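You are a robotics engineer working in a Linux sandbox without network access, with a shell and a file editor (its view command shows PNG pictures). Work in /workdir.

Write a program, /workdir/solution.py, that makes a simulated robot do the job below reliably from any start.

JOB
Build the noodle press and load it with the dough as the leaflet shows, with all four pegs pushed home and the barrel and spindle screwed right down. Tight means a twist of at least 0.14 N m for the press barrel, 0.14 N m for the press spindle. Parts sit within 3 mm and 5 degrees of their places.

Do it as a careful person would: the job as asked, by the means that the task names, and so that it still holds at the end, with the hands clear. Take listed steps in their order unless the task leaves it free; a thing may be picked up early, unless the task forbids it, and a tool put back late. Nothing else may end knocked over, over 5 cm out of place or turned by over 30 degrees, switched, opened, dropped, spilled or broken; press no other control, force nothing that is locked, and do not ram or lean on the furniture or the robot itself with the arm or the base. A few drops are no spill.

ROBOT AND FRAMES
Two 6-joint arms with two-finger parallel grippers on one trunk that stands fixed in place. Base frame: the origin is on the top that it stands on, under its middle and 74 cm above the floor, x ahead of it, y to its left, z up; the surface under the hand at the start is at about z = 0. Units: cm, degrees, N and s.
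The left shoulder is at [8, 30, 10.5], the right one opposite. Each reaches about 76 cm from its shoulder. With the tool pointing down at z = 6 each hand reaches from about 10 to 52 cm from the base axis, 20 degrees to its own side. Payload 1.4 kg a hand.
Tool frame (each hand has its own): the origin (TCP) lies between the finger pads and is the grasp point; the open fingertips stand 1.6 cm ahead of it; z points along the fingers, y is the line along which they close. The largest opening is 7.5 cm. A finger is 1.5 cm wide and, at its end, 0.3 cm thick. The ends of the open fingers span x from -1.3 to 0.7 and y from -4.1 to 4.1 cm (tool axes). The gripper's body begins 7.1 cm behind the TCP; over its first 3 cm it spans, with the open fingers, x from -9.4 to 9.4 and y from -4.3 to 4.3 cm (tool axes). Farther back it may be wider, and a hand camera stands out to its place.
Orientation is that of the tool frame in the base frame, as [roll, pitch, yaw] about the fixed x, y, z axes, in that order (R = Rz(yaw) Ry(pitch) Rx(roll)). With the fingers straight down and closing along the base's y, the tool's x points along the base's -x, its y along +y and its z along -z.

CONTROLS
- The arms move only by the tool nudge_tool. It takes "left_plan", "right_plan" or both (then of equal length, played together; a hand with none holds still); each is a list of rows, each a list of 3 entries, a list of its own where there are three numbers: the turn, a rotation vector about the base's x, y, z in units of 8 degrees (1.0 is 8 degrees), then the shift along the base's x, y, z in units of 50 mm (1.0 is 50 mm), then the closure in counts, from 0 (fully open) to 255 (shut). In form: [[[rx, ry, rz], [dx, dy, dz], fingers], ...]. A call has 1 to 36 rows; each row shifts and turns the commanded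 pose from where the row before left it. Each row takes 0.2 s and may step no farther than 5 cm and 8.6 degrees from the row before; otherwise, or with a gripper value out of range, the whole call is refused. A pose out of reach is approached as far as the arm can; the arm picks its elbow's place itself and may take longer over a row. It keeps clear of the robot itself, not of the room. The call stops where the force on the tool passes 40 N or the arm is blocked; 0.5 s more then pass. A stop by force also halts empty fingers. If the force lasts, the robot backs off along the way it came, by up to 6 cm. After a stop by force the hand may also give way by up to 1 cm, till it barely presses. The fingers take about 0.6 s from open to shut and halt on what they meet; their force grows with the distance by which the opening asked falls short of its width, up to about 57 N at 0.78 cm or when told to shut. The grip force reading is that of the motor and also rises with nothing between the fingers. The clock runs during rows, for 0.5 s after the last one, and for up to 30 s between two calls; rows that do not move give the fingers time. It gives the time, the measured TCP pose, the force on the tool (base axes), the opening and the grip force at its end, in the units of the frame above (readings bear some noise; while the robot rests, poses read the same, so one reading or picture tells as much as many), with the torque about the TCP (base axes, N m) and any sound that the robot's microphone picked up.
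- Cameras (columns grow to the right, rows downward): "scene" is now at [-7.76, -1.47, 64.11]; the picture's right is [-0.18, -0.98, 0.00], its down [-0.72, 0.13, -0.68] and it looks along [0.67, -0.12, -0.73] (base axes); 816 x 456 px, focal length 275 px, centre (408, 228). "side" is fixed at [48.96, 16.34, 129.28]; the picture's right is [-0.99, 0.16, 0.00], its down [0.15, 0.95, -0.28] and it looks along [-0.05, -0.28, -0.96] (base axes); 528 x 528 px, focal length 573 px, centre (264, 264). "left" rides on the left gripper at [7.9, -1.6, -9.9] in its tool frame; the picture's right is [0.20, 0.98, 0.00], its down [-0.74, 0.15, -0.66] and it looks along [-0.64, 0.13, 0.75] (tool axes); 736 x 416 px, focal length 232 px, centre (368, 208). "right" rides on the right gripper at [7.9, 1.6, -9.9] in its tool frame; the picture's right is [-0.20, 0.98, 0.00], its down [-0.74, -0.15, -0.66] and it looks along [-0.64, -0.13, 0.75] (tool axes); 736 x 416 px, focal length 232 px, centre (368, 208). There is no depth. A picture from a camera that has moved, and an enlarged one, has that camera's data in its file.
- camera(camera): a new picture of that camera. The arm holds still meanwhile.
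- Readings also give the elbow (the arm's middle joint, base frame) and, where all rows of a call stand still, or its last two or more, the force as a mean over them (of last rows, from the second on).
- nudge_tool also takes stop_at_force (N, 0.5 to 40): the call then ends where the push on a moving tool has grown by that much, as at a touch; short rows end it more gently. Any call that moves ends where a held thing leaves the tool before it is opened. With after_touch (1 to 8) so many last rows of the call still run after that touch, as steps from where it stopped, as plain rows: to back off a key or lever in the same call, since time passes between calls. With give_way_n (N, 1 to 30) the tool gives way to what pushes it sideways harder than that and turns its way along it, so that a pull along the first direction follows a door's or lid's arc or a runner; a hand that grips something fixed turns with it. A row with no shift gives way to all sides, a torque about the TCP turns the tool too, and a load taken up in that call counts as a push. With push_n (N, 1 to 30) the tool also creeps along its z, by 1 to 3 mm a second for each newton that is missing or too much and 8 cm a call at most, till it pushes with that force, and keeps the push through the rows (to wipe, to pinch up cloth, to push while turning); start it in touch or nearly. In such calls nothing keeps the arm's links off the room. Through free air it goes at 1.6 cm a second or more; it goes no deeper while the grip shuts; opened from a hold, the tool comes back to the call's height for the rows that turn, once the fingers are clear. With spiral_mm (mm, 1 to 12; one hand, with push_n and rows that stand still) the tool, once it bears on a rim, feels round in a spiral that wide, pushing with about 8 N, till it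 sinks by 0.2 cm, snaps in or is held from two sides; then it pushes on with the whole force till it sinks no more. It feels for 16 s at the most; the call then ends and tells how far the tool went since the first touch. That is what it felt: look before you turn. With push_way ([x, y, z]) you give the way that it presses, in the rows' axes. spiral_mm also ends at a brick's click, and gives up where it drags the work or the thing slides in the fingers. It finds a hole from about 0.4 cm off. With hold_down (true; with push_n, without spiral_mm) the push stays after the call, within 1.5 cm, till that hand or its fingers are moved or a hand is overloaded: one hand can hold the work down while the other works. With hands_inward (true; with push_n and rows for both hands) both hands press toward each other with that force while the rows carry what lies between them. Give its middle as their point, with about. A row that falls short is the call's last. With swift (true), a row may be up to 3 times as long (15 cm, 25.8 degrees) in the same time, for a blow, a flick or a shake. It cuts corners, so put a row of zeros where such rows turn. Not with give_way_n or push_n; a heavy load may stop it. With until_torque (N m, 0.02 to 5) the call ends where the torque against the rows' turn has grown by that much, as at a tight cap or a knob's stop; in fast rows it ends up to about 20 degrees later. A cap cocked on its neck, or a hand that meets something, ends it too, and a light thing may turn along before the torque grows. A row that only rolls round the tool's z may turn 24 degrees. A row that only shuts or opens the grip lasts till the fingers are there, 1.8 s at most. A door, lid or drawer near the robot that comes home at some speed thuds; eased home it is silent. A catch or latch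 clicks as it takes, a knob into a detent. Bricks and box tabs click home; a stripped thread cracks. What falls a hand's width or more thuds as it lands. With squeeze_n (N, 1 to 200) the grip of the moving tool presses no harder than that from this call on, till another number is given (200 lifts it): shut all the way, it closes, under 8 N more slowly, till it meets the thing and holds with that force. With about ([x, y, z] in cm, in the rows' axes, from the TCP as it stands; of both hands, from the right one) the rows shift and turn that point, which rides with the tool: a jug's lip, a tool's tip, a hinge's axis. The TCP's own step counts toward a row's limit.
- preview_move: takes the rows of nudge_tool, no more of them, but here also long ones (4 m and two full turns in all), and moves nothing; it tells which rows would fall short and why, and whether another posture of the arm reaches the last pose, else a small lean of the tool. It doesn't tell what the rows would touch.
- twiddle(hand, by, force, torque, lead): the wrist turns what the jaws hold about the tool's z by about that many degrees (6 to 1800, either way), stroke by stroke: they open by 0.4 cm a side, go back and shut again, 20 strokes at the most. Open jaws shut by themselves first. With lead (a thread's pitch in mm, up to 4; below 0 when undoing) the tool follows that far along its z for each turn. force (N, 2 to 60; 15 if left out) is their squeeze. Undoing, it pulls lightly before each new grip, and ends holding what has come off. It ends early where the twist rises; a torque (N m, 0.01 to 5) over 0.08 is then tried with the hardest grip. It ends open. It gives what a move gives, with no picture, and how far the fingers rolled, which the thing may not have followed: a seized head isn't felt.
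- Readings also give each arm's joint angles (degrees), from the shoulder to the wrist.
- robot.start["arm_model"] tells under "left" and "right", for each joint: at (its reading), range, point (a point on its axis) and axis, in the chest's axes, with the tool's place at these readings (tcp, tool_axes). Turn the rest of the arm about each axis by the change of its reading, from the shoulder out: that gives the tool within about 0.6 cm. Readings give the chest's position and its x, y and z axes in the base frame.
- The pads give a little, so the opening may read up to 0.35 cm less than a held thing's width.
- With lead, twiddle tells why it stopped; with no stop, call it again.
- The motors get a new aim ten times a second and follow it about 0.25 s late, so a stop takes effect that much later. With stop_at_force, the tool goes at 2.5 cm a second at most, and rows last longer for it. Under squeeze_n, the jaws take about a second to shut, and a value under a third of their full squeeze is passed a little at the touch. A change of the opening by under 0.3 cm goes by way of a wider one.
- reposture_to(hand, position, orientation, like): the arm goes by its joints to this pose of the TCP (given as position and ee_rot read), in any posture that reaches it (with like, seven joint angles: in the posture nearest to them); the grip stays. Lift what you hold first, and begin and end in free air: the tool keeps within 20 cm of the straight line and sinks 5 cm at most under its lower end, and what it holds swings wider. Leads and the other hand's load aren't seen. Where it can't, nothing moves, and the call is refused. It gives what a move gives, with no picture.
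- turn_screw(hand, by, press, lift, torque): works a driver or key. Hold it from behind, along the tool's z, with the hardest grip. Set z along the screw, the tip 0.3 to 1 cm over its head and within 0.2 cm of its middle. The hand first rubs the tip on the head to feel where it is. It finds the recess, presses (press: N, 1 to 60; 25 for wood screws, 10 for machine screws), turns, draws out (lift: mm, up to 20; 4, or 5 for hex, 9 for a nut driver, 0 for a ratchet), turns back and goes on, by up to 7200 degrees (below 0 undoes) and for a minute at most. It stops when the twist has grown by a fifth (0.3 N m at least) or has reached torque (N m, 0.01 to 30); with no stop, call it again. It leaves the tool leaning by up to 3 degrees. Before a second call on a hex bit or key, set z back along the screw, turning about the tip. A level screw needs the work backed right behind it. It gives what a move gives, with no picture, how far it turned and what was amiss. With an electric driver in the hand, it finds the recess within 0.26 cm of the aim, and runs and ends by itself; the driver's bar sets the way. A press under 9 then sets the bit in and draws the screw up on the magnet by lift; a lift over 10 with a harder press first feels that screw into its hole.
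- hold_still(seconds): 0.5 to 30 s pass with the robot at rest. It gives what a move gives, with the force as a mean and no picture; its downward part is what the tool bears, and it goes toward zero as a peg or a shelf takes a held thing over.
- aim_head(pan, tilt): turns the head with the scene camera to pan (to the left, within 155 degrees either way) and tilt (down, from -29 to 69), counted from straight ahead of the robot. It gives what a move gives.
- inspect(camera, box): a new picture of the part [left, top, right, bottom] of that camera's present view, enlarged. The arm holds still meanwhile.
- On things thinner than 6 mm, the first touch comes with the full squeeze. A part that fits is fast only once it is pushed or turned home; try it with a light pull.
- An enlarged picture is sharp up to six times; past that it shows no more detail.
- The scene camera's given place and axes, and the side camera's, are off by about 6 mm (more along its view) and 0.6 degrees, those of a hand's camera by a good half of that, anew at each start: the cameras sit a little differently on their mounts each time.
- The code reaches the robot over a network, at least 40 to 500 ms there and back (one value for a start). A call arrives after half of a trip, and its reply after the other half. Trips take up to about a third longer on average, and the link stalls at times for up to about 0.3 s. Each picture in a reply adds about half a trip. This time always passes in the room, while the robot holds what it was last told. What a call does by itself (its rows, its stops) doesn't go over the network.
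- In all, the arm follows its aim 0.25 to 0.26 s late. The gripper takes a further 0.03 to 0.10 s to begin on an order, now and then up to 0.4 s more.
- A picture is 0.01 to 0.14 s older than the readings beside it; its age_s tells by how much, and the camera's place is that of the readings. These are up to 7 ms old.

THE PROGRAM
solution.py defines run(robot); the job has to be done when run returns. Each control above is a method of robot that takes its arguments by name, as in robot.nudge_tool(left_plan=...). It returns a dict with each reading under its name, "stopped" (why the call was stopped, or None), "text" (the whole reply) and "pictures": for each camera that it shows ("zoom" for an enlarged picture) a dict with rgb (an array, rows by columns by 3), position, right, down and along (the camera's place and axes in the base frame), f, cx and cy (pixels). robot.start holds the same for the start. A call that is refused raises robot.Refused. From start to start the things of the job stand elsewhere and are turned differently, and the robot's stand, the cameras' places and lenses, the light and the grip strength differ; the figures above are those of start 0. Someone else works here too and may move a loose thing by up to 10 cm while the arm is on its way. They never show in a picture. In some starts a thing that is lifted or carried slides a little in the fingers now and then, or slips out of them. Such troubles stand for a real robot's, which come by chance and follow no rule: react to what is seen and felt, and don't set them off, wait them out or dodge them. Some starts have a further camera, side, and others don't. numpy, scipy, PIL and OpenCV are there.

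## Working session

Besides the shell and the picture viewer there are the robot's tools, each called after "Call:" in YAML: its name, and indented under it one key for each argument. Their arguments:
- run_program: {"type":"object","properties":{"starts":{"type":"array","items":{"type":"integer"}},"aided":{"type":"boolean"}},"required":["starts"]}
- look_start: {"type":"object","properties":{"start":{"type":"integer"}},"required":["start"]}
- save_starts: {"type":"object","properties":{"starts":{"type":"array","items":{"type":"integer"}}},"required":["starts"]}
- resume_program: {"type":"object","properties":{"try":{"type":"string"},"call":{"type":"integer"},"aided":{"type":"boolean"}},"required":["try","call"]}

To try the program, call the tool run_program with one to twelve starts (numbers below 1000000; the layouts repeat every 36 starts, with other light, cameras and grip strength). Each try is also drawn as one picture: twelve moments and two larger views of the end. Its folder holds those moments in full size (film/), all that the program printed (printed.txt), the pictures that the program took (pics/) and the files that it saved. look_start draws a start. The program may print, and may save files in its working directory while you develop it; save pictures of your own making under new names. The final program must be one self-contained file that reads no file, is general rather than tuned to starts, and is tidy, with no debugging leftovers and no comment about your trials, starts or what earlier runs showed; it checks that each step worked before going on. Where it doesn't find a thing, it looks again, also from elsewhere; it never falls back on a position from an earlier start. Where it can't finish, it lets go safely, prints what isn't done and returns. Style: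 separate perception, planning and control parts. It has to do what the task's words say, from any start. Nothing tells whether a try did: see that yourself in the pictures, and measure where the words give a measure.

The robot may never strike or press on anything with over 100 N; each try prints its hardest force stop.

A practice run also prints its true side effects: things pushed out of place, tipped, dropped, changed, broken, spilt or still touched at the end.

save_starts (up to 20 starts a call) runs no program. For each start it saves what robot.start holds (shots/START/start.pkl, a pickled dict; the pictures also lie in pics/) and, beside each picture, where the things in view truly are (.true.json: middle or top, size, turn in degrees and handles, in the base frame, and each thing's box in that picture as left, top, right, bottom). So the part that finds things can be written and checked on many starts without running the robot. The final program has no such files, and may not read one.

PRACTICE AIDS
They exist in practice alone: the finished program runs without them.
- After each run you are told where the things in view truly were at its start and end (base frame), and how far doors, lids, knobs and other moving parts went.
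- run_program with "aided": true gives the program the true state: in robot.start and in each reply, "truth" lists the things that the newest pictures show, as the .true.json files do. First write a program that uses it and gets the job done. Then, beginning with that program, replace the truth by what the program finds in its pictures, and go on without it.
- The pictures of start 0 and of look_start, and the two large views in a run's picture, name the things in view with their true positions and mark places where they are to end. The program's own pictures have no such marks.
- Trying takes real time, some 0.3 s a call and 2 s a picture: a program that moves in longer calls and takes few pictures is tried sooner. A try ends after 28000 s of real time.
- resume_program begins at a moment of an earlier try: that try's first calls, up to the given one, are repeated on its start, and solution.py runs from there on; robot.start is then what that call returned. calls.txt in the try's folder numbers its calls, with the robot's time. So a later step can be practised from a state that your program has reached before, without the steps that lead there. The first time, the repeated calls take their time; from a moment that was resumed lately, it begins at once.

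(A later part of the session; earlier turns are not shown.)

```bash
cd /workdir; cat src/52_holds.py src/54_planner.py
```

```text
# ======================================================================
# Planning: how to hold a part, and where to put it
# ======================================================================

# A hold: the tool's pose on the part, the part's pose, and where the empty hand comes from or leaves to.
Hold = namedtuple('Hold', 'cost grip tool part back')
FINGER_GAP = 0.9
BACK_OFF = 4.5
HOVER = 2.2         # the base is carried so high
STANDOFF = 1.2      # a part waits so far from the press before it goes in


def opening_for(width, gap=FINGER_GAP):
    return np.minimum(width + 2 * gap, OPEN)


def best_holds(room, grips, poses, way, shunned, gap=FINGER_GAP):
    """For each grip the best hold on a part at one of poses, from which it can be shifted along way.

    Holds near the shunned poses of the tool, at which something has gone wrong, cost more."""
    tools = poses @ np.array([grip.pose for grip in grips])[:, None]
    widths = np.array([grip.width for grip in grips])[:, None] + np.zeros(tools.shape[:2])

    def add(cost, moved_tools, opening, share):
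        alive = np.isfinite(cost)
        cost = cost.copy()
        if alive.any():
            cost[alive] += share * room.cost(moved_tools[alive], opening[alive])
        return cost

    cost = add(np.zeros(widths.shape), tools, opening_for(widths, gap), 1.0)
    for T in shunned:
        cost += 2.5 * ((np.linalg.norm(tools[..., :3, 3] - T[:3, 3], axis=-1) < 7)
                       & (np.sum(tools[..., :3, :3] * T[:3, :3], (-1, -2)) > 1 + 2 * np.cos(14 * RAD)))
    for offset in way:
        cost = add(cost, shift(offset) @ tools, widths, 0.7 / len(way))
    backward = -tools[..., :3, 2]
    options = []
    level_way = unit(backward * [1, 1, 0] + 0.1 * UP)
    for direction, lean, extra in ((backward, 0, 0.0), (UP + 0 * backward, 0, 0.1), (level_way, 10, 0.2)):
        option = np.where(np.sum(direction * backward, -1) < 0.55, np.inf, cost + extra)
        back, half_way = (shift(share * BACK_OFF * direction) @ tools @ rot_y(-share * lean) for share in (1, 0.5))
        for stop in (back, half_way):
            option = add(option, stop, opening_for(widths, gap), 0.25)
        options.append((option, back))
    costs, backs = (np.array(values) for values in zip(*options))
    holds = []
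    for g, grip in enumerate(grips):
        option, p = np.unravel_index(costs[:, g].argmin(), costs[:, g].shape)
        holds.append(Hold(costs[option, g, p], grip, tools[g, p], poses[p], backs[option, g, p]))
    return holds


def lift_for(kind):
    return {POST: 3.5, BASE: HOVER}.get(kind, 2.5)


def holds_on_table(model, bodies, kind, T, grips, shunned=()):
    """The holds for picking a part up at T, or for putting it down there."""
    floor = apply(T, kind.shape.vertices())[:, 2].min()
    room = Room(model, bodies, [(kind.shape, T)], floor)
    return best_holds(room, grips, T @ kind.turns, [lift_for(kind) * UP], shunned)


def holds_at_seat(model, bodies, press, seat, grips, shunned=()):
    """The holds for bringing a part to its seat."""
    entry = press[:3, :3] @ seat.entry
    T = shift(seat.drop * entry) @ press @ seat.pose
    span = seat.travel + STANDOFF - seat.drop
    way = np.outer(np.linspace(0, span, int(span / 4) + 2)[1:], entry)
    room = Room(model, bodies, [(seat.kind.shape, T)])
    holds = best_holds(room, grips, T @ seat.kind.turns, way, shunned, 0.5)
    return [hold._replace(cost=np.inf) if hold.grip.blind else hold for hold in holds]


# A move: an arm takes a part by a hold; put is where it sets it down for a new grip, if it has to.
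Move = namedtuple('Move', 'cost arm part take put')
# A turning: each stroke begins with the grip at this heading on the press and turns clockwise by span.
Turning = namedtuple('Turning', 'cost arm grip heading span')


def total(hold):
    return hold.cost + hold.grip.cost


def gap_to_base(poses, points):
    """About the least level gap between points and a base, for many poses or many sets of points."""
    local = np.abs(apply(inverse(poses), points))
    return np.maximum(local[..., 0] - 11.5, local[..., 1] - 5.5).min(-1)


def feasible(holds, count):
    return sorted((hold for hold in holds if np.isfinite(hold.cost)), key=total)[:count]


class Planner:
    """Chooses the press's site, and the arm and the grip for each part."""
    PARK = np.r_[-30, FOLDED]
    REGRIP = 3.5      # what it costs to put a part down and take it anew

    def __init__(self, world, arms):
        self.world, self.arms = world, arms
        self.site = None
        self.reserved = None      # poses of the base that no part may be set down near
        self.shunned = []         # poses of a tool at which something has gone wrong in this step

    def bodies(self, arm, without=()):
        """What is in an arm's way while the other one is parked."""
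        other, = (one for one in self.arms if one is not arm)
        return self.world.bodies(without) + [(arm_shape(other.model, self.PARK), ORIGIN)]

    def on_table(self, arm, part, T, grips):
        return holds_on_table(arm.model, self.bodies(arm, [part]), part.kind, T, grips, self.shunned)

    def at_seat(self, arm, seat, grips):
        return holds_at_seat(arm.model, self.bodies(arm), self.world.one(BASE).T, seat, grips, self.shunned)

    def choose_site(self):
        """A place for the base between the trays, at which the arms can do every step."""
        base, trays = self.world.one(BASE), self.world.trays()
        sites = np.array([shift(x, y, 0) @ rot_z(90 + 0.7 * azimuth((x - 6, y)) + turn)
                          for x in np.arange(29, 42, 1.5) for y in np.arange(-16, 24, 1.0)
                          for turn in (-30, -20, -10, 0, 10, 20, 30)])
        skins = apply(sites, BASE.skin)
        x, y = sites[:, 0, 3], sites[:, 1, 3]
        turn = np.arctan2(sites[:, 1, 0], sites[:, 0, 0]) / RAD - 90 - 0.7 * np.arctan2(y, x - 6) / RAD
        gap = Obstacles([(tray.shape, tray.T) for tray in trays]).gap(skins)
        cost = ((x - 34) / 3.5) ** 2 + (y / 9) ** 2 + (turn / 12) ** 2 + 0.5 * (3 - gap) ** 2
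        cost[(gap < 0.8) | (self.world.floor_at(skins).max(1) > 0)] = np.inf
        for part in self.world.things:
            if part.kind in KIT and part is not base:
                cost += 1.5 * self.crowds_site(sites, part)
        best = np.inf, None
        for _ in range(14):
            k = cost.argmin()
            if np.isinf(cost[k]) or cost[k] > best[0] - 6:
                break
            work = self.work_at(sites[k])
            best = min(best, (0.5 * cost[k] + work, sites[k]), key=lambda pair: pair[0])
            cost[(np.hypot(x - x[k], y - y[k]) < 2.5) & (abs(turn - turn[k]) < 5)] = np.inf
        if best[1] is None:
            raise Stuck('there is no place on the table at which the arms can build the press')
        self.site = best[1]

    @staticmethod
    def crowds_site(sites, part):
        """Whether a part is in the way of a press at each of these sites."""
        return gap_to_base(sites, apply(part.T, part.kind.skin)) < (1.5 if part.kind is POST else 3.0)

    def in_the_way(self, way):
        """The parts that the base would come too near on a way, or at its end."""
        found = []
        for part in self.world.things:
            if part.kind in KIT and part.kind is not BASE:
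                gaps = gap_to_base(way, apply(part.T, part.kind.skin))
                if gaps.min() < min(1.5, gaps[0] - 0.2) or self.crowds_site(way[-1], part):
                    found.append(part)
        return found

    def way_for_base(self):
        """Level poses that lead the base to the site, past as few parts as may be."""
        base = self.world.one(BASE)
        start = shift(*base.T[:2, 3], 0) @ rot_z(yaw_of(base.T))
        fixed = Obstacles(self.world.bodies([thing for thing in self.world.things if thing.kind in KIT]))
        turn = wrap(yaw_of(self.site) - yaw_of(start), 180)
        middle = (start[:3, 3] + self.site[:3, 3]) / 2
        best = np.inf, None
        for turn, aside, share in itertools.product((turn, turn - np.copysign(180, turn)), grid((-8, -8), (8, 8), 4),
                                                    (0.5, 0, 1)):
            via = shift(middle + aside) @ rot_z(yaw_of(start) + share * turn)
            goal = shift(self.site[:3, 3]) @ rot_z(yaw_of(start) + turn)
            way = np.r_[start[None], straight(start, via, 2), straight(via, goal, 2)]
            cost = 0.1 * length(aside) + 0.02 * abs(turn) + 0.3 * abs(share - 0.5)
            if abs(turn) < 115 and cost < best[0]:
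                gaps = fixed.gap(apply(shift(HOVER * UP) @ way, BASE.skin))
                cost += 30 * (gaps.min() < min(0.7, gaps[0] - 0.2))
                cost += sum(30 if part.kind is POST else 2 for part in self.in_the_way(way))
                best = min(best, (cost, way), key=lambda pair: pair[0])
        self.reserved = best[1]
        return best[1]

    def move_along(self, way):
        """The move that brings the base farthest along a way; it is put down on the last of the poses given."""
        base = self.world.one(BASE)
        flat = self.world.floor_at(apply(way, BASE.skin)).max(1) == 0
        best = Move(np.inf, None, base, None, None)
        for arm in self.arms:
            room = Room(arm.model, self.bodies(arm, [base]))
            for take in feasible(self.on_table(arm, base, base.T, BASE.grips), 120):
                tools = way @ inverse(base.T) @ take.tool
                costs = np.maximum(room.reach_cost(tools)[1], room.reach_cost(shift(HOVER * UP) @ tools)[1])
                ends = np.flatnonzero(np.isfinite(np.cumsum(costs)) & flat)
                if len(ends) and ends[-1] > 0:
                    end = ends[-1] + 1
                    cost = total(take) + costs[:end].max() + (end < len(way)) * (4 + 6 * (1 - end / len(way)))
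                    if cost < best.cost:
                        cost += room.cost(shift(0.5 * HOVER * UP) @ tools[:end], OPEN).max()
                        best = min(best, Move(cost, arm, base, take, way[:end]), key=lambda move: move.cost)
        if np.isinf(best.cost):
            raise Stuck('no arm can bring the base between the arms')
        return best

    def work_at(self, site):
        """How awkward all steps together are with the base at a site."""
        shape, work = BASE.shape, 0.0
        fixed = self.world.bodies([thing for thing in self.world.things if thing.kind in KIT])
        for seat in LEAFLET_ORDER:
            work += min(total(hold) for arm in self.arms
                        for hold in holds_at_seat(arm.model, fixed + [(shape, site)], site, seat, seat.kind.grips))
            shape = shape.joined(seat.kind.shape, seat.pose)
            if np.isinf(work):
                break
        return work

    def spots(self, part, away_from_site=1.5):
        """Poses at which a part could stand free, and how tight it is there."""
        kind = part.kind
        places = grid((6, -56), (62, 56), 3.5)
        yaws = np.arange(0, kind.period or 1, 20)
        poses = (shift(places)[:, None] @ rot_z(yaws)).reshape(-1, 4, 4)
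        floors = self.world.floor_at(apply(poses, kind.skin))
        poses[:, 2, 3] = floors.max(1)
        skins = apply(poses, kind.skin)
        gap = Obstacles(self.world.bodies([part])).gap(skins)
        from_site = gap_to_base(self.site, skins)
        from_way = np.min([gap_to_base(T, skins) for T in self.reserved], 0)
        free = (np.ptp(floors, axis=1) == 0) & (gap > 1.0) & (from_site > away_from_site) & (from_way > 2.2)
        return poses[free], (0.4 * (3 - gap) + 2 * np.exp(-from_site / 6))[free]

    def reach_costs(self, arm, kind, poses, holds):
        """For each hold's grip and each pose, a first guess at the cost from the arm's reach alone."""
        turns = kind.turns[::2] if len(kind.turns) > 2 else kind.turns
        room = Room(arm.model, [])
        return np.array([total(hold) + room.reach_cost(poses[:, None] @ turns @ hold.grip.pose)[1].min(1)
                         for hold in holds]).reshape(len(holds), len(poses))

    def regrip(self, part, takes, gives, away_from_site=1.5):
        """The best move that takes a part by one of takes, and sets it down for one of gives."""
        poses, cost = self.spots(part, away_from_site)
        cost = cost + 0.01 * np.linalg.norm(poses[:, :3, 3] - part.T[:3, 3], axis=1)
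        guess = cost.copy()
        for holds in (takes, gives):
            guess += np.concatenate([self.reach_costs(arm, part.kind, poses, holds[arm]) for arm in holds]
                                    + [np.full((1, len(poses)), np.inf)]).min(0)
        best = Move(np.inf, None, part, None, None)
        for tried in range(70):
            k = guess.argmin()
            if np.isinf(guess[k]) or (tried > 12 and guess[k] > best.cost - 1.0):
                break
            guess += 0.25 * (np.linalg.norm(poses[:, :3, 3] - poses[k, :3, 3], axis=1) < 6)
            guess[k] = np.inf
            put, again = (min(((total(a) + b.cost, arm, a, b) for arm in holds if holds[arm] for a, b in
                               zip(holds[arm], self.on_table(arm, part, poses[k], [h.grip for h in holds[arm]]))),
                              key=lambda option: option[0]) for holds in (takes, gives))
            if put[0] + again[0] + cost[k] < best.cost:
                best = Move(put[0] + again[0] + cost[k], put[1], part, put[2], poses[k])
        return best

    def spot_for(self, arm):
        """A place near by at which an arm can set down the part that it holds."""
        part = arm.held
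        poses, cost = self.spots(part, -20 if part.kind is BASE else 1.5)
        cost = cost + 0.05 * np.linalg.norm(poses[:, :3, 3] - arm.tool[:3, 3], axis=1)
        cost += self.reach_costs(arm, part.kind, poses, [Hold(0, arm.grip, None, None, None)])[0]
        for k in np.argsort(cost)[:80]:
            if np.isfinite(self.on_table(arm, part, poses[k], [arm.grip])[0].cost):
                return poses[k]
        raise Stuck('there is no place to set the %s down' % part.kind.name)

    def next_move(self, parts, gives):
        """The first move toward having one of parts in a hand by one of the grips of gives."""
        options, takes = [], {}
        for part in parts:
            holds = {arm: self.on_table(arm, part, part.T, part.kind.grips) for arm in self.arms}
            takes[part] = {arm: feasible(holds[arm], 6) for arm in self.arms}
            options += [Move(total(take) + give.cost, arm, part, take, None)
                        for arm in gives for take, give in zip(holds[arm], gives[arm])]
        best = min(options, key=lambda move: move.cost)
        ends = {arm: feasible(gives[arm], 4) for arm in gives}
        if any(ends.values()) and best.cost > min(total(hold) for holds in ends.values() for hold in holds) + self.REGRIP:
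            handy = sorted((part for part in parts if any(takes[part].values())),
                           key=lambda part: min(total(hold) for holds in takes[part].values() for hold in holds))
            for part in handy[:2]:
                move = self.regrip(part, takes[part], ends)
                best = min(best, move._replace(cost=move.cost + self.REGRIP - 1.5), key=lambda move: move.cost)
        if np.isinf(best.cost):
            raise Stuck('no arm can take the %s and bring it to its place' % parts[0].kind.name)
        return best

    def move_to_seat(self, seat):
        parts = self.world.all(seat.kind)
        if not parts:
            raise Stuck('the %s is not found' % seat.name)
        return self.next_move(parts, {arm: self.at_seat(arm, seat, seat.kind.grips) for arm in self.arms})

    def pinch_for(self, seat):
        """The arm and the hold for pushing a peg home."""
        T = self.world.one(BASE).T @ seat.pose
        options = [(arm, hold) for arm in self.arms
                   for hold in best_holds(Room(arm.model, self.bodies(arm)), PINCHES, T[None], [], self.shunned)]
        arm, hold = min(options, key=lambda option: total(option[1]))
        if np.isinf(hold.cost):
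            raise Stuck('no arm can push the %s home' % seat.name)
        return arm, hold

    def turning_for(self, seat):
        """The best way to screw a part down, stroke by stroke."""
        kind, step = seat.kind, 7.5
        places = self.world.one(BASE).T @ shift(np.outer((0, seat.travel), UP)) @ seat.pose
        headings = np.arange(0, 360, step)
        options = []
        for arm in self.arms:
            room = Room(arm.model, self.bodies(arm, [seat]), [(kind.shape, places[1])])
            for grip in TURNING_GRIPS[kind]:
                tools = places[:, None] @ rot_z(headings) @ grip.pose
                costs = room.cost(tools.reshape(-1, 4, 4), opening_for(grip.width, 0.6)).reshape(2, -1).max(0)
                for span in (90, 75, 60) if kind is SPINDLE else (60, 45):
                    worst = np.max([np.roll(costs, k) for k in range(int(span / step) + 1)], 0)
                    k = worst.argmin()
                    options.append(Turning(worst[k] + grip.cost + 60 / span, arm, grip, headings[k], span))
        best = min(options, key=lambda option: option.cost)
        if np.isinf(best.cost):
            raise Stuck('no arm can screw the %s down' % seat.name)
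        return best

    def move_off_site(self, part):
        """A move that sets a part down away from the site, handy for its own step."""
        seat = next(seat for seat in LEAFLET_ORDER if seat.kind is part.kind)
        takes = {arm: feasible(self.on_table(arm, part, part.T, part.kind.grips), 6) for arm in self.arms}
        gives = {arm: feasible(holds_at_seat(arm.model, [], self.site, seat, part.kind.grips), 6) for arm in self.arms}
        move = self.regrip(part, takes, gives, 4.5) if any(takes.values()) else None
        if move is None or np.isinf(move.cost):
            raise Stuck('the %s cannot be moved out of the way' % part.kind.name)
        return move

    def lookouts(self, arm):
        """Postures all round the arm's foot, high over the table, from which to search it."""
        places = [(arm.linkage.foot * [1, 1, 0] + radius * rot_z(bearing)[:3, 0] + 16 * UP, bearing)
                  for radius in (21, 30, 40) for bearing in np.arange(-100, 101, 20)]
        tools = [hand_at(place, bearing + turn, 10) for place, bearing in places for turn in (0, -70, 70)]
        return self.roomy(arm, np.array(tools))

    def roomy(self, arm, tools):
        """The postures for those poses of the tool that are far from all things, the easiest first."""
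        room = Room(arm.model, self.bodies(arm))
        q, cost = room.reach_cost(tools)
        q, cost = q[np.isfinite(cost)], (cost + 0.03 * np.arange(len(cost)))[np.isfinite(cost)]
        if not len(q):
            return q
        roomy = np.all(room.leeway(q, OPEN, None) > [2.9, 8], 1)
        return q[roomy][np.argsort(cost[roomy])]

    def viewpoints(self, arm, target, variant):
        """Postures high over the table from which the hand camera sees a point, the roomiest first."""
        foot = arm.linkage.foot
        tilt, swing, roll, aside = ((8, 0, 0, 0), (22, 14, 30, 25), (15, -14, -30, -25), (30, 0, 0, 40))[variant]
        tools = []
        for radius, extra in itertools.product((22, 27, 33), (0, -12, 12, -30, 30)):
            place = foot + radius * rot_z(azimuth(target - foot) + aside + extra)[:3, 0]
            place[2] = 14 + tilt / 5
            tools.append(hand_at(place, azimuth(target - place), tilt) @ rot_x(swing) @ rot_z(roll))
        return self.roomy(arm, np.array(tools))
```

```bash
cd /workdir; cat src/60_arm.py src/70_skills.py
```

```text
# ======================================================================
# Control: one arm
# ======================================================================

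class Mishap(Exception):
    """Something went otherwise than planned; a new look and another try may mend it."""

    def __init__(self, text, suspect=None):
        super().__init__(text)
        self.suspect = suspect      # a thing that isn't where it was thought to be


class Arm:
    """Moves an arm to true poses, making up for the lag of its joints."""
    ROW = np.array([3.8, 6.5, 12.0])      # cm, degrees of the tool and degrees of a joint in a row at full pace
    GIVE = np.array([0.72, 0.72, 0.72, 5.7, 5.7, 5.7])      # degrees that a joint gives for each N m

    def __init__(self, robot, side):
        self.robot, self.side, self.model = robot, side, ArmModel(side)
        self.linkage = self.model.linkage
        self.q = None
        self.read(robot.start)
        self.command = self.linkage.tool(self.q)
        self.aim = self.q                   # the posture last asked for
        self.sense = np.zeros(6)            # the way that each joint last turned
        self.friction = np.array([0.22, 0.3, 0.25, 0.4, 0.27, 0.27])
        self.trim = np.zeros(6)
        self.fingers = 0
        self.held = None                    # a thing whose pose is given in the tool's frame
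        self.grip = None
        self.fingers_seen = False

    def read(self, reply):
        roll, pitch, yaw = reply[self.side + '_ee_rot']
        q = self.linkage.solve(shift(reply[self.side + '_position']) @ rot_z(yaw) @ rot_y(pitch) @ rot_x(roll))
        if not np.isfinite(q).all():
            q = np.delete(reply[self.side + '_joint angles'], 2)
        if self.q is not None:
            self.model.travel(self.q, q)
        self.q, self.opening = q, reply[self.side + '_opening']
        self.torque = np.array(reply[self.side + '_wrist_torque'])

    @property
    def tool(self):
        return self.model.tool(self.q)

    def carry(self, thing):
        self.held = thing
        self.model.load = thing.kind.weight if thing else 0.0

    def load_points(self):
        return apply(self.held.T, self.held.kind.skin) if self.held else None

    def droop(self, q):
        return self.GIVE * (self.linkage.gravity(q, self.model.load) - self.linkage.gravity(q, 0.0))

    def send(self, commands, **options):
        """Plays commanded poses, one to a row. A few rows that the robot cuts short are passed over."""
        patience = 4
        while len(commands):
            commands = self.within_rows(commands)
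            some = commands[:36]
            steps = step_between(np.r_[self.command[None], some[:-1]], some)
            rows = [[(step[:3] / (8 * RAD)).tolist(), (step[3:] / 5).tolist(), self.fingers] for step in steps]
            reply = self.robot.nudge_tool(**{self.side + '_plan': rows}, **options)
            self.read(reply)
            stopped, short = reply['stopped'], re.search(r'out of reach.*?row (\d+)', reply['text'])
            self.command = self.linkage.tool(self.q - self.droop(self.q)) if stopped or short else some[-1]
            commands = commands[int(short[1]) + 1 if short else 36:]
            patience -= bool(short)
            if short and not (patience and len(commands)):
                stopped = 'the arm fell short of a pose'
            if self.held and (self.opening < self.grip.width - 1.0 or 'left the tool' in (stopped or '')):
                self.carry(None)
                stopped = stopped or 'the part has left the fingers'
            if stopped:
                self.aim, self.trim, self.sense = self.q, np.zeros(6), np.zeros(6)
                self.command = self.linkage.tool(self.q - self.droop(self.q))
                raise Mishap(stopped)

    def timed(self, postures, pace):
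        """Postures for rows along a chain of postures, starting and ending gently."""
        fine = np.concatenate([np.linspace(a, b, int(np.abs(b - a).max() / 2) + 1, endpoint=False)
                               for a, b in zip(postures, postures[1:])] + [postures[-1:]])
        tools = self.linkage.tool(fine)
        steps = step_between(tools[:-1], tools[1:])
        sizes = np.c_[np.linalg.norm(steps[:, 3:], axis=1), np.linalg.norm(steps[:, :3], axis=1) / RAD,
                      np.abs(np.diff(fine, axis=0)).max(1)]
        clock = np.r_[0, np.cumsum((sizes / self.ROW).max(1) / pace + 1e-9)]
        for count in itertools.count(1):
            speeds = np.minimum(1, np.minimum(np.arange(1, count + 1), np.arange(count, 0, -1)) / 3.5)
            if speeds.sum() >= clock[-1]:
                times = np.cumsum(speeds) * clock[-1] / speeds.sum()
                return np.stack([np.interp(times, clock, column) for column in fine.T], 1)

    def follow(self, postures, pace=1.0, free=True, **options):
        """Goes through postures. free says that the move ends touching nothing, so that its lag tells something."""
        start = self.aim
        rows = self.timed(np.r_[start[None], postures], pace)
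        lags, anchor = [], start
        for q in rows:
            turned = np.abs(q - anchor) > 0.07
            self.sense = np.where(turned, np.sign(q - anchor), self.sense)
            anchor = np.where(turned, q, anchor)
            lags.append(self.friction * self.sense + self.trim * np.exp(-(length(q - start) / 25) ** 2))
        self.trim = lags[-1] - self.friction * self.sense
        self.aim = rows[-1]
        commands = self.linkage.tool(rows + lags - self.droop(rows))
        self.send(np.r_[commands, commands[-1:]], **options)
        if free:
            miss, far = self.aim - self.q, np.abs(self.aim - start) > 2
            lesson = np.clip(0.2 * miss * self.sense, -0.06, 0.06) * far
            self.friction = np.clip(self.friction + lesson, 0.08, 0.9)
            unexplained = miss - np.clip(0.5 * miss, -0.2, 0.2)
            self.trim = np.clip(self.trim + unexplained - lesson * self.sense, -3, 3)

    def within_rows(self, commands):
        """The commands, with poses put between those that lie too far apart for one row."""
        chain = np.r_[self.command[None], commands]
        steps = step_between(chain[:-1], chain[1:])
        counts = np.maximum(np.linalg.norm(steps[:, 3:], axis=1) / 4.9, np.linalg.norm(steps[:, :3], axis=1) / RAD / 8.4)
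        return np.concatenate([moved(T, np.outer(np.arange(1, n + 1) / n, step))
                               for T, step, n in zip(chain, steps, counts.astype(int) + 1)])

    def trace(self, poses, pace=0.4, free=True, **options):
        """Moves the tool through true poses."""
        postures = self.model.solve(poses)
        if np.any(self.linkage.margin(postures) < -3):
            raise Mishap('a pose is out of reach')
        self.follow(postures, pace, free, **options)

    def slide(self, T, pace=0.4, free=True, **options):
        """Moves the tool straight to a true pose."""
        self.trace(straight(self.model.tool(self.aim), T), pace, free, **options)

    def shake_loose(self):
        """Rocks the joints less and less, which leaves them in the middle of their friction's play."""
        swing = np.outer((1, -0.8, 0.6, -0.45, 0.3, -0.15, 0, 0), (2 * self.friction + 0.2) * (1, 1, -1, 1, 1, 1))
        self.sense = np.zeros(6)
        self.send(self.linkage.tool(self.aim + self.trim - self.droop(self.aim) + swing))
        self.trim = np.clip(self.trim + 0.8 * (self.aim - self.q), -3, 3)

    def settle(self, T, tolerance=0.1, tries=3):
        """Slides to a pose in free air, and corrects what the joints' friction leaves over."""
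        self.slide(T)
        for _ in range(tries):
            if self.off(T) < tolerance:
                break
            self.shake_loose()

    def off(self, T):
        """How far the fingers, and what they hold, are from where they would be with the tool at T."""
        points = np.array([(0, -3, 1), (0, 3, 1)])
        if self.held:
            points = np.r_[points, apply(self.held.T, self.held.shape.vertices())]
        return np.linalg.norm(apply(self.tool, points) - apply(T, points), axis=1).max()

    def set_opening(self, opening):
        """The fingers take this opening during the next move."""
        self.fingers = int(round(255 * (1 - min(opening, OPEN) / OPEN)))

    def open(self, opening):
        self.set_opening(opening)
        self.send(np.array([self.command] * 2))

    def shut(self, squeeze):
        self.fingers = 255
        for _ in range(4):
            before = self.opening
            self.send(np.array([self.command] * 3), squeeze_n=squeeze)
            if squeeze > 8 or abs(self.opening - before) < 0.05:
                break


# ======================================================================
# Control: taking, carrying and setting down
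# ======================================================================

class Hands:
    """The skills that move parts about the table."""

    def __init__(self, robot):
        self.robot, self.world = robot, World()
        self.arms = [Arm(robot, 'left'), Arm(robot, 'right')]
        self.eyes = Eyes(robot, self.world, self.arms)
        self.planner = Planner(self.world, self.arms)

    def fold_arms(self):
        """Draws both arms in and up, out of the scene camera's way, before anything is known of the table."""
        for arm in self.arms:
            heading = arm.q[0]
            arm.set_opening(OPEN)
            for posture in ([heading, -18, 85, 80, 90, 0], np.r_[heading, FOLDED], Planner.PARK):
                arm.follow(np.array([posture]))

    def travel(self, arm, goal, opening=None):
        """Goes to a posture by a free way; the other arm makes room first."""
        for other in self.arms:
            if other is not arm:
                self.park(other)
        self.go(arm, goal, opening)

    def room(self, arm):
        other = self.other(arm)
        return Room(arm.model, self.world.bodies() + [(arm_shape(other.model, other.q), ORIGIN)])

    def go(self, arm, goal, opening=None):
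        way = self.room(arm).route(arm.aim, goal, max(arm.opening, opening or 0), arm.load_points())
        if opening:
            arm.set_opening(opening)
        arm.follow(way[1:], 0.7 if arm.held else 1.0)

    def other(self, arm):
        return self.arms[1 - self.arms.index(arm)]

    @staticmethod
    def is_parked(arm):
        return np.abs(arm.aim - Planner.PARK).max() < 2

    def park(self, arm):
        if not self.is_parked(arm):
            self.go(arm, Planner.PARK)

    def calibrate(self, arm):
        """Lets the hand camera see the table from several postures, to learn the arm's errors."""
        tray = self.world.one(FRAME_TRAY if arm.side == 'left' else FITTINGS_TRAY)
        base = self.world.one(BASE) or tray
        good = 0
        for target, variant in ((tray, 0), (tray, 1), (base, 2), (base, 1), (tray, 2), (base, 0), (tray, 3)):
            for posture in self.planner.viewpoints(arm, target.centre, variant)[:1]:
                self.travel(arm, posture, OPEN)
                if not arm.fingers_seen:
                    arm.fingers_seen = self.eyes.calibrate_fingers(arm)
                good += self.eyes.look(arm)
            if good == 4:
                return
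        if good < 2:
            raise Stuck('the %s hand camera does not show the things on the table' % arm.side)

    def search(self, spots, blind):
        """Searches with the hands' cameras while parts are missing, first where the scene camera is blind."""
        worth = np.where(blind, 1.0, 0.06)
        options = self.world.missing() and [(arm, q, self.eyes.near_sight(arm, q, spots))
                                            for arm in self.arms for q in self.planner.lookouts(arm)]
        for _ in range(16):
            if not self.world.missing() or not options:
                return
            gains = [worth @ shown * (0.7 if self.is_parked(arm) else 1.0) for arm, _, shown in options]
            arm, q, shown = options.pop(int(np.argmax(gains)))
            worth[shown] *= 0.15
            try:
                self.travel(arm, q, OPEN)
            except Stuck:
                continue
            self.eyes.search_near(arm)

    def take_stock(self, suspect=None):
        """Gets both hands empty and out of the way, and looks where everything is."""
        for arm in self.arms:
            if not self.is_parked(arm):
                self.planner.shunned.append(arm.tool)
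                arm.slide(self.room(arm).way_out(arm.tool, arm.opening, arm.load_points()))
            if arm.held:
                self.put_down(arm, self.planner.spot_for(arm))
        for arm in self.arms:
            self.park(arm)
        if suspect in self.world.things:
            self.world.things.remove(suspect)
        self.search(*self.eyes.review_table())

    def approach(self, arm, part, hold):
        """Brings the open hand before a part and looks at it; gives the hold as it is now."""
        opening = opening_for(hold.grip.width)
        self.travel(arm, arm.model.solve(hold.back), opening)
        for _ in range(3):
            before = part.T
            if not self.eyes.look(arm, part, apply(part.T, part.shape.vertices()) if part.kind.bulk < 12 else None):
                raise Mishap('the %s is not where it was' % part.kind.name, part)
            motion = part.T @ inverse(before)
            hold = hold._replace(tool=motion @ hold.tool, back=motion @ hold.back, part=motion @ hold.part)
            move, turn = distance_between(arm.tool, hold.back)
            if move > 1.5 or turn > 12:
                raise Mishap('the %s is not as it was' % part.kind.name)
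            if move < 0.6 and turn < 4:
                break
            arm.slide(hold.back)
        return hold

    def pick(self, arm, part, hold):
        kind, hold = part.kind, self.approach(arm, part, hold)
        way_in = step_between(hold.tool, hold.back)
        arm.settle(moved(hold.tool, way_in * 0.4), 0.15, 2)
        arm.slide(moved(hold.tool, way_in * 0.03), 0.2)
        if arm.off(hold.tool) > 0.3:
            arm.slide(moved(hold.tool, way_in * 0.03), 0.2)
        if kind is BASE:      # its ring is so low that the fingertips have to rest on the board
            arm.slide(shift(-0.4 * UP) @ hold.tool, 0.1, False)
        arm.shut(kind.squeeze)
        if not -0.55 < arm.opening - hold.grip.width < 0.35:
            gripped = arm.opening
            arm.open(opening_for(max(gripped, hold.grip.width)))
            arm.slide(hold.back)
            raise Mishap('the fingers shut to %.1f cm on the %s' % (gripped, kind.name))
        planned = inverse(hold.grip.pose)
        off = step_between(planned, inverse(arm.tool) @ hold.part) * [0, 1, 0, 1, 0, 1]
        self.world.things.remove(part)
        part.T, arm.grip = moved(planned, off), hold.grip
        arm.carry(part)
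        arm.slide(shift(lift_for(kind) * UP) @ hold.tool, 0.15 if kind is BASE else 0.3)

    def present_grip(self, arm):
        return [arm.grip._replace(pose=inverse(arm.held.T))]

    def put_down(self, arm, T):
        """Sets the held part on the table at T."""
        part = arm.held
        hold, = self.planner.on_table(arm, part, T, [arm.grip])
        if np.isinf(hold.cost):
            raise Mishap('the %s cannot be set down there' % part.kind.name)
        above = shift(lift_for(part.kind) * UP) @ hold.part
        self.travel(arm, arm.model.solve(above @ inverse(part.T)))
        if not self.eyes.look(arm):
            raise Mishap('the %s is not seen in the hand' % part.kind.name)
        tool = hold.part @ inverse(part.T)
        arm.settle(shift(0.8 * UP) @ tool, 0.3, 2)
        arm.slide(shift(-0.12 * UP) @ tool, 0.15, False)
        self.release(arm, tool @ inverse(hold.tool) @ hold.back, FINGER_GAP)
        part.T = hold.part
        self.world.things.append(part)

    def release(self, arm, back, gap):
        """Lets the surface take the held part's weight, opens, and backs off."""
        arm.carry(None)
        arm.follow(arm.aim[None], 0.2, False)
        arm.open(opening_for(arm.grip.width, gap))
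        arm.slide(back)

    def make(self, move):
        self.pick(move.arm, move.part, move.take)
        if move.put is not None:
            self.put_down(move.arm, move.put)
```

```bash
cd /workdir; cat src/80_job.py dev/harness.py dev/off.py dev/k.py dev/l.sh dev/sub.py
```

```text
# ======================================================================
# Control: building the press
# ======================================================================

class Fitting:
    """A held part on its way into a seat; distances count from the seat, along the entry."""

    def __init__(self, arm, press, seat, hold):
        self.arm, self.press, self.seat, self.part = arm, press, seat, arm.held
        self.place = shift(-seat.drop * seat.entry) @ inverse(press.T) @ hold.part
        self.back = hold.back @ inverse(hold.tool)
        self.standoff = seat.travel + STANDOFF

    @property
    def entry(self):
        return self.press.T[:3, :3] @ self.seat.entry

    def part_at(self, distance):
        return self.press.T @ shift(distance * self.seat.entry) @ self.place

    def tool_at(self, distance):
        return self.part_at(distance) @ inverse(self.part.T)

    def distance(self):
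        return ((self.arm.tool @ self.part.T)[:3, 3] - self.part_at(0)[:3, 3]) @ self.entry

    def focus(self):
        """Points round the spot where part and press meet."""
        corners = self.part.shape.vertices()
        depth = corners @ self.place[:3, :3].T @ self.seat.entry
        nose = corners[depth < depth.min() + 2.9]
        return np.concatenate([apply(self.part_at(distance), nose) for distance in (self.standoff, self.standoff - 3)])


class Builder(Hands):
    """The skills that put the parts together."""

    @property
    def press(self):
        return self.world.one(BASE)

    def carry_base(self, move):
        """Carries the base level and just over the table, since its ring gives little to hold."""
        arm, base, way = move.arm, move.part, move.put
        start = base.T
        self.pick(arm, base, move.take)
        tools = way @ inverse(start) @ move.take.part @ inverse(base.T)
        arm.trace(shift(HOVER * UP) @ tools, 0.25)
        arm.slide(shift(0.6 * UP) @ tools[-1], 0.15)
        arm.slide(shift(-0.1 * UP) @ tools[-1], 0.1, False)
        self.release(arm, shift(BACK_OFF * UP) @ tools[-1], FINGER_GAP)
        base.T = way[-1]
        self.world.things.append(base)
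        if not self.eyes.look(arm, base):
            raise Mishap('the base is not where it was set down', base)

    def place_base(self):
        """Brings the base to the site, where both arms reach round it."""
        for _ in range(12):
            way = self.planner.way_for_base()
            move, turn = distance_between(way[0], way[-1])
            arrived = move < 1.5 and turn < 6
            obstacles = self.planner.in_the_way(way[:1] if arrived else way)
            if obstacles:
                self.make(self.planner.move_off_site(obstacles[0]))
            elif arrived:
                self.planner.site = self.press.T
                return
            else:
                self.carry_base(self.planner.move_along(way))
        raise Mishap('the base does not get to its site')

    def take_for(self, seat):
        """Takes a part so that it can go into this seat; gives the arm that holds it."""
        for _ in range(4):
            move = self.planner.move_to_seat(seat)
            self.make(move)
            if move.arm.held:
                return move.arm
        raise Mishap('the %s was not got into the hand' % seat.name)

    def line_up(self, fitting):
        """Looks and corrects till the part waits right before its seat."""
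        arm, seat = fitting.arm, fitting.seat
        for _ in range(4):
            seen = self.eyes.look(arm, self.press, fitting.focus())
            self.compare(arm, fitting)
            if not seen:
                raise Mishap('the %s and its place are not both in sight' % seat.name)
            if arm.off(fitting.tool_at(fitting.distance())) < 0.35:
                break
            arm.settle(fitting.tool_at(fitting.standoff), 0.25)
        arm.settle(fitting.tool_at(seat.travel + 0.45), 0.11, 4)

    def compare(self, arm, fitting):
        pass

    def wiggle(self, fitting, distance):
        """Circles a little with the part while it is pushed toward a distance."""
        across = unit(np.cross(fitting.entry, fitting.press.T[:3, 1]))
        angles = np.arange(0, 721, 30)
        offsets = apply(turned_about((0, 0, 0), fitting.entry, angles), [across])[:, 0]
        radii = 0.6 * np.sin(angles / 4 * RAD)
        fitting.arm.trace(shift(offsets * radii[:, None]) @ fitting.tool_at(distance), 0.12, False)

    def push_in(self, fitting):
        """Brings the part from the standoff to where it is let go; tells whether it got there."""
        arm, seat = fitting.arm, fitting.seat
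        stops = [d for d in np.arange(seat.travel - 1, seat.drop + 0.6, -3.0)] + [seat.drop - 0.3 * (seat.drop == 0)]
        for stop in stops:
            arm.slide(fitting.tool_at(stop), 0.12 if stop in (stops[0], stops[-1]) else 0.25, False)
            if fitting.distance() > max(stop, seat.drop) + 0.35:
                self.wiggle(fitting, max(stop - 0.3, fitting.distance() - 1.0))
                arm.slide(fitting.tool_at(stop), 0.12, False)
                if fitting.distance() > max(stop, seat.drop) + 0.35:
                    return False
        return True

    def insert(self, arm, seat):
        """Brings the held part into its seat, and keeps hold of it."""
        hold, = self.planner.at_seat(arm, seat, self.present_grip(arm))
        if np.isinf(hold.cost):
            raise Mishap('the %s cannot be fitted as it is held' % seat.name)
        fitting = Fitting(arm, self.press, seat, hold)
        self.travel(arm, arm.model.solve(fitting.tool_at(fitting.standoff)))
        for _ in range(3):
            self.line_up(fitting)
            if self.push_in(fitting):
                return fitting
            arm.slide(fitting.tool_at(fitting.standoff), 0.25)
        raise Mishap('the %s does not go in' % seat.name)

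    def let_go(self, fitting):
        arm, seat = fitting.arm, fitting.seat
        tool = fitting.tool_at(max(fitting.distance(), seat.drop))
        arm.slide(tool, 0.15, False)
        self.release(arm, fitting.back @ tool, 0.5)

    def seat_error(self, arm, seat, T):
        """Looks at a part that is thought to be at T on the press; gives where it is, or None."""
        part = Thing(seat.kind, self.press.T @ T)
        self.world.set_seat(seat, T)
        views = self.eyes.hand_views(arm, apply(part.T, part.shape.vertices()) if part.kind.bulk < 12 else None)
        self.eyes.place_camera(arm, views, [self.press])
        self.world.set_seat(seat, None)
        self.eyes.measure(self.press, views, spread((0.1, 0.1, 1), (0.2, 0.2, 0.1)), spread((0.1, 0.1, 2), (0.4, 0.4, 0.1)))
        part.T = self.press.T @ T
        quality = self.eyes.measure(part, views, spread(2, 0.2), spread(5, 0.6))
        self.eyes.views = views
        return quality, inverse(self.press.T) @ part.T

    def push_home(self, seat):
        """Pinches a peg's head and its post together, so that no force is left over to shift the press."""
        arm, hold = self.planner.pinch_for(seat)
        tool, back = (inverse(self.press.T) @ T for T in (hold.tool, hold.back))
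        self.travel(arm, arm.model.solve(hold.back), OPEN)
        if not self.eyes.look(arm, self.press, apply(hold.part @ shift(np.outer((-2.5, 0), (1, 0, 0))), PEG.skin).reshape(-1, 3)):
            raise Mishap('the %s is not in sight' % seat.name)
        tool, back = self.press.T @ tool, self.press.T @ back
        inward = -self.press.T[:3, :3] @ seat.entry
        arm.settle(moved(tool, 0.5 * step_between(tool, back)), 0.2, 2)
        arm.settle(tool, 0.15, 2)
        arm.slide(shift(0.6 * inward) @ tool, 0.15, False)
        arm.shut(25)
        width = arm.opening
        arm.open(OPEN)
        arm.slide(tool, 0.3)
        arm.slide(back)
        self.world.set_seat(seat, self.seat_error(arm, seat, seat.pose)[1])
        return width


class Job(Builder):
    TRIES = 7

    def insist(self, step, *details):
        """Does a step; after a mishap it takes stock and tries again."""
        self.planner.shunned, trouble = [], None
        for _ in range(self.TRIES):
            try:
                if trouble:
                    self.take_stock(getattr(trouble, 'suspect', None))
                return step(*details)
            except (Mishap, Stuck) as error:
                trouble = error
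                self.note(error)
        raise Stuck(str(trouble))

    def note(self, error):
        pass

    def get_ready(self):
        self.fold_arms()
        self.robot.aim_head(pan=0, tilt=55)
        spots, blind = self.eyes.map_table(self.eyes.survey())
        for arm in self.arms:
            self.calibrate(arm)
        self.search(spots, blind)
        self.planner.choose_site()

    def fit_part(self, seat):
        arm = self.take_for(seat)
        fitting = self.insert(arm, seat)
        self.let_go(fitting)
        place = shift(seat.drop * seat.entry * (seat.kind is PEG)) @ fitting.place
        self.seat_error(arm, seat, place)
        self.world.set_seat(seat, place)


# ---- dev harness ----
import pickle as _pk, time as _tm, os as _os, traceback as _tb, builtins as _bi
np.set_printoptions(precision=2,suppress=True,linewidth=220)
cv2.setNumThreads(1)
_LOG=open('log.txt','w'); _T0=_tm.time(); _ST=dict(calls=0,time=0,last=None,pic=0)
def log(*a): _LOG.write('#%d t%.0f '%(_ST['calls'],_ST['time'])+' '.join(('%.2f'%x if isinstance(x,(float,np.floating)) else str(x)) for x in a)+'\n'); _LOG.flush()
def ps(T): return '(%.2f %.2f %.2f y%.1f t%.1f)'%(*T[:3,3],yaw_of(T),tilt_of(T))
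def dv(A,B): s=step_between(A,B); return '[%.2f %.2f %.2f | %.1f %.1f %.1f]'%(*s[3:],*(s[:3]/RAD))
class Rob:
    def __init__(s,r): s.r=r; s.start=r.start; s.Refused=r.Refused; _ST['last']=r.start; _ST['time']=r.start['time']
    def __getattr__(s,n):
        def f(**k):
            out=getattr(s.r,n)(**k); _ST['calls']+=1
            if 'time' in out: _ST['time']=out['time']
            if 'left_position' in out: _ST['last']=out
            if out.get('truth'): _ST['truth']=out['truth']
            if out.get('stopped'): log('STOPPED',out['stopped'])
            snd=[l for l in out.get('text','').split('\n') if 'sound' in l.lower() or 'hear' in l.lower()]
            snd+=[l for l in out.get('text','').split('\n') if l and not l.startswith(('left_','right_','time','chest','head','left joints allow','right joints allow','{'))]
            if snd and n=='nudge_tool': log('TEXT',snd)
            return out
        return f
def wrapm(cls,name,after=None,before=None):
    f=getattr(cls,name)
    def g(self,*a,**k):
        if before: before(self,*a,**k)
        t=_tm.process_time(); r=f(self,*a,**k)
        if after: after(self,r,_tm.process_time()-t,*a,**k)
        return r
    setattr(cls,name,g)
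def _fl(self,r,dt,postures,pace=1.0,free=True,**k):
    L=_ST['last']; log('   mv',self.side[0],'free' if free else 'CONT',ps(self.tool),'miss',dv(self.model.tool(self.aim),self.tool),'F',L[self.side+'_wrist_force'],'M',L[self.side+'_wrist_torque'],'op %.2f'%self.opening,k or '')
wrapm(Arm,'follow',_fl)
wrapm(Arm,'shut',lambda s,r,dt,*a: log('   shut',s.side,a,s.opening,_ST['last'][s.side+'_finger_force']))
_FITS=[]; _fit0=fit
def fit(sights,*a,**k):
    r=_fit0(sights,*a,**k); _FITS.extend(sights); del _FITS[:-300]; return r
def overlay(name,views):
    ims=[]
    for v in views:
        im=v.rgb.copy(); last={}
        for s in _FITS:
            if s.view.rgb is v.rgb and hasattr(s,'points'): last[(id(s.shape),)+tuple(np.round(s.pose.T[:2,3]/3))]=s
        for s in last.values():
            if len(s.points):
                for p,w in zip(s.view.project(apply(s.pose.T,s.points)),s.support): cv2.circle(im,(int(p[0]*16),int(p[1]*16)),8,(0,255,0) if w>.5 else (255,0,255),-1,cv2.LINE_AA,4)
        ims.append(im)
    cv2.imwrite(name+'.jpg',np.concatenate(ims,1)[...,::-1],[cv2.IMWRITE_JPEG_QUALITY,92])
def _lb(self,arm,thing=None,*a,**k): _ST['b']=(arm.tool,thing.T if thing else None,arm.held.T if arm.held else None); _ST['q']=[]
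def _la(self,r,dt,arm,thing=None,*a,**k):
    b=_ST['b']; n='k%04d'%_ST['calls']
    log('  LOOK',n,arm.side,r,'q',' '.join(_ST['q']),'tool',dv(b[0],arm.tool),(thing.kind.name+dv(b[1],thing.T)) if thing else '',('held '+dv(b[2],arm.held.T)) if arm.held and b[2] is not None else '','cpu %.1f'%dt)
    overlay(n,self.views)
wrapm(Eyes,'look',_la,_lb)
for _n in ('measure_held','place_camera','measure'):
    wrapm(Eyes,_n,(lambda n: lambda s,r,dt,*a,**k: _ST.setdefault('q',[]).append('%s=%.2f'%(n[-4:],r[0] if isinstance(r,tuple) else r)))(_n))
wrapm(Eyes,'calibrate_fingers',lambda s,r,dt,arm: log('  fingers',arm.side,r,dv(ArmModel(arm.side).mount,arm.model.mount)))
wrapm(Finder,'find',lambda s,r,dt,*a,**k: log('  FOUND',[(t.kind.name,ps(t.T)) for t in r] if len(r)<6 else len(r),'cpu %.1f'%dt))
def _mv(s,m,dt,*a): log(' PLAN',m.arm.side,m.part.kind.name,ps(m.part.T),'cost %.1f'%m.cost,'grip',[g is m.take.grip for g in m.part.kind.grips].index(True),'tool tilt %.0f head %.0f'%(180-tilt_of(m.take.tool),azimuth(-m.take.tool[:3,0]+m.take.tool[:3,2])),'put',ps(m.put) if m.put is not None else None,'cpu %.1f'%dt)
wrapm(Planner,'next_move',_mv); wrapm(Planner,'move_off_site',_mv)
wrapm(Planner,'choose_site',lambda s,r,dt: log(' SITE',ps(s.site),'cpu %.1f'%dt))
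wrapm(Room,'route',lambda s,r,dt,*a,**k: log('   route',len(r),'cpu %.1f'%dt) if len(r)>2 else None)
_KINDS={k.name:k for k in list(KIT)+[FRAME_TRAY,FITTINGS_TRAY]}
def dump(job,name):
    th=lambda t:(t.kind.name,t.T)
    d=dict(things=[th(t) for t in job.world.things],site=job.planner.site,scene=job.eyes.scene.T if job.eyes.scene else None,calls=_ST['calls'],seated=[(s.name,T) for s,T in job.world.seated.items()],
      arms=[dict({k:v for k,v in vars(a).items() if isinstance(v,(np.ndarray,int,float,bool))},model={k:v for k,v in vars(a.model).items() if k!='linkage'},held=th(a.held) if a.held else None,grip=tuple(a.grip) if a.grip else None) for a in job.arms])
    _pk.dump({n:(v.rgb.shape,v.f,v.centre) for n,v in job.eyes.lenses.items()},open('lenses.pkl','wb'))
    _pk.dump(d,open('st_%s.pkl'%name,'wb')); log('STATE',name,'real %.0f'%(_tm.time()-_T0))
def load(job,path):
    d=_pk.load(open(path,'rb')); mk=lambda t:Thing(_KINDS[t[0]],t[1])
    job.world.things[:]=[mk(t) for t in d['things']]; job.planner.site=d['site']; job.eyes.scene=Estimate(d['scene']); _ST['calls']=d['calls']
    for n,T in d['seated']: job.world.set_seat([s for s in LEAFLET_ORDER if s.name==n][0],T)
    S0=_pk.load(open(_os.path.dirname(path)+'/lenses.pkl','rb')) if _os.path.exists(_os.path.dirname(path)+'/lenses.pkl') else {}
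    for n,(sh,f,c) in S0.items(): job.eyes.lenses[n]=View(dict(rgb=np.zeros(sh,np.uint8),f=f,cx=c[0]+.5,cy=c[1]+.5),None)
    for a,x in zip(job.arms,d['arms']):
        vars(a.model).update(x.pop('model')); h=x.pop('held'); g=x.pop('grip'); vars(a).update(x); a.held=mk(h) if h else None; a.grip=Grip(*g) if g else None; pass
def resume(job):
    "finds the saved state whose arm postures are those of robot.start"
    import glob
    if job.robot.start['time']<1: return None
    start=_os.getcwd().split('_start')[-1].split('_')[0]; best=[]
    for f in glob.glob('/workdir/runs/*_start%s*/st_*.pkl'%start):
        d=_pk.load(open(f,'rb')); best.append((round(sum(np.abs(a.q-x['q']).max() for a,x in zip(job.arms,d['arms'])),1),f))
    e,f=min(best); load(job,f); log('RESUMED',f,e); return f.split('st_')[-1][:-4]
wrapm(Job,'note',lambda s,r,dt,e: log('MISHAP',type(e).__name__,e,' < '.join(f.name for f in _tb.extract_tb(e.__traceback__)[::-1] if f.name!='g')))
wrapm(Finder,'review',lambda s,r,dt: log('  REVIEW missing',[k.name for k in s.world.missing()],'cpu %.1f'%dt) or cv2.imwrite('v%04d.jpg'%_ST['calls'],s.view.rgb[...,::-1]))
def _hb(self,arm,press,focus): _ST['hb']=arm.tool@arm.held.T
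def _ha(self,r,dt,arm,press,focus):
    n='k%04d'%_ST['calls']; log('  HEAD',n,r,' '.join('%.2f'%s.quality() for s in _FITS[-2:]),'part',dv(_ST['hb'],arm.tool@arm.held.T),'cam',dv(self.scene.T,self.views[0].camera.T)); overlay(n,self.views)
wrapm(Eyes,'look_from_head',_ha,_hb)
def _cmp(self,arm,f):
    T=arm.held.T; self.eyes.look_from_head(arm,self.press,f.focus()); arm.held.T=T
Builder.compare=_cmp
wrapm(Arm,'shake_loose',lambda s,r,dt: log('   mv shake',dv(s.model.tool(s.aim),s.tool),'off %.2f'%s.off(s.model.tool(s.aim))))
def _se(s,r,dt,arm,seat,T): n='k%04d'%_ST['calls']; log('  CHECK',n,seat.name,'q',' '.join(_ST['q'][-3:]),dv(T,r[1])); overlay(n,s.eyes.views)
wrapm(Builder,'seat_error',_se)
wrapm(Builder,'push_in',lambda s,r,dt,f: log(' PUSHED',f.seat.name,r,'dist',f.distance()))
wrapm(Builder,'wiggle',lambda s,r,dt,f,d: log(' WIGGLE',f.seat.name,d,'dist',f.distance()))
wrapm(Planner,'move_along',lambda s,m,dt,way: log(' PLAN base',m.arm.side,'cost',m.cost,len(m.put),'of',len(way),'tilt %.0f'%(180-tilt_of(m.take.tool)),ps(way[0]),ps(way[-1]),'cpu %.1f'%dt))
# offline: job=offline('runs/012_start4','ready')
import os,pickle,sys,time,glob
os.makedirs('/tmp/off',exist_ok=True); os.chdir('/tmp/off')
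exec(''.join(open(f).read() for f in sorted(glob.glob('/workdir/src/*.py')))+open('/workdir/dev/harness.py').read())
_LOG=sys.stdout
class _R:
    start=pickle.load(open('/workdir/shots/0/start.pkl','rb')); Refused=Exception
def offline(run,name):
    job=Job(Rob(_R())); load(job,'/workdir/%s/st_%s.pkl'%(run,name)); job.planner.reserved=job.planner.site[None] if job.planner.site is not None else None; return job
import sys,cv2,numpy as np
run=sys.argv[1]; sc=1.0; ims=[]
for n in sys.argv[2:]:
    if n[0]=='x': sc=float(n[1:]); continue
    im=cv2.imread('/workdir/runs/%s/%s'%(run,('k%04d.jpg'%int(n)) if n.isdigit() else n)); ims.append(im)
w=max(i.shape[1] for i in ims); ims=[np.pad(i,((0,0),(0,w-i.shape[1]),(0,0))) for i in ims]
cv2.imwrite('/workdir/pics/a.jpg',cv2.resize(np.concatenate(ims),None,fx=sc,fy=sc,interpolation=cv2.INTER_AREA),[1,90])
#!/bin/sh
# dev/l.sh RUN_START [from-regex] : log without the plain moves
sed -n "/${2:-STATE ready\\|RESUMED}/,\$p" /workdir/runs/$1/log.txt | grep -v "${3:-  mv \\|  route\\|shut}" | cut -c1-${4:-190}
def sub(f,a,b,n=1):
    import glob
    f=glob.glob('/workdir/src/%s*.py'%f)[0] if f[0].isdigit() else '/workdir/'+f
    s=open(f).read(); assert a in s,(f,a[:80]); open(f,'w').write(s.replace(a,b,n))
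def cut(f,a,b,new):
    "replaces from marker a up to (not including) marker b; b None = end of file"
    import glob
    f=glob.glob('/workdir/src/%s*.py'%f)[0] if f[0].isdigit() else '/workdir/'+f
    s=open(f).read(); i=s.index(a); j=s.index(b,i+1) if b else len(s); open(f,'w').write(s[:i]+new+s[j:])
```

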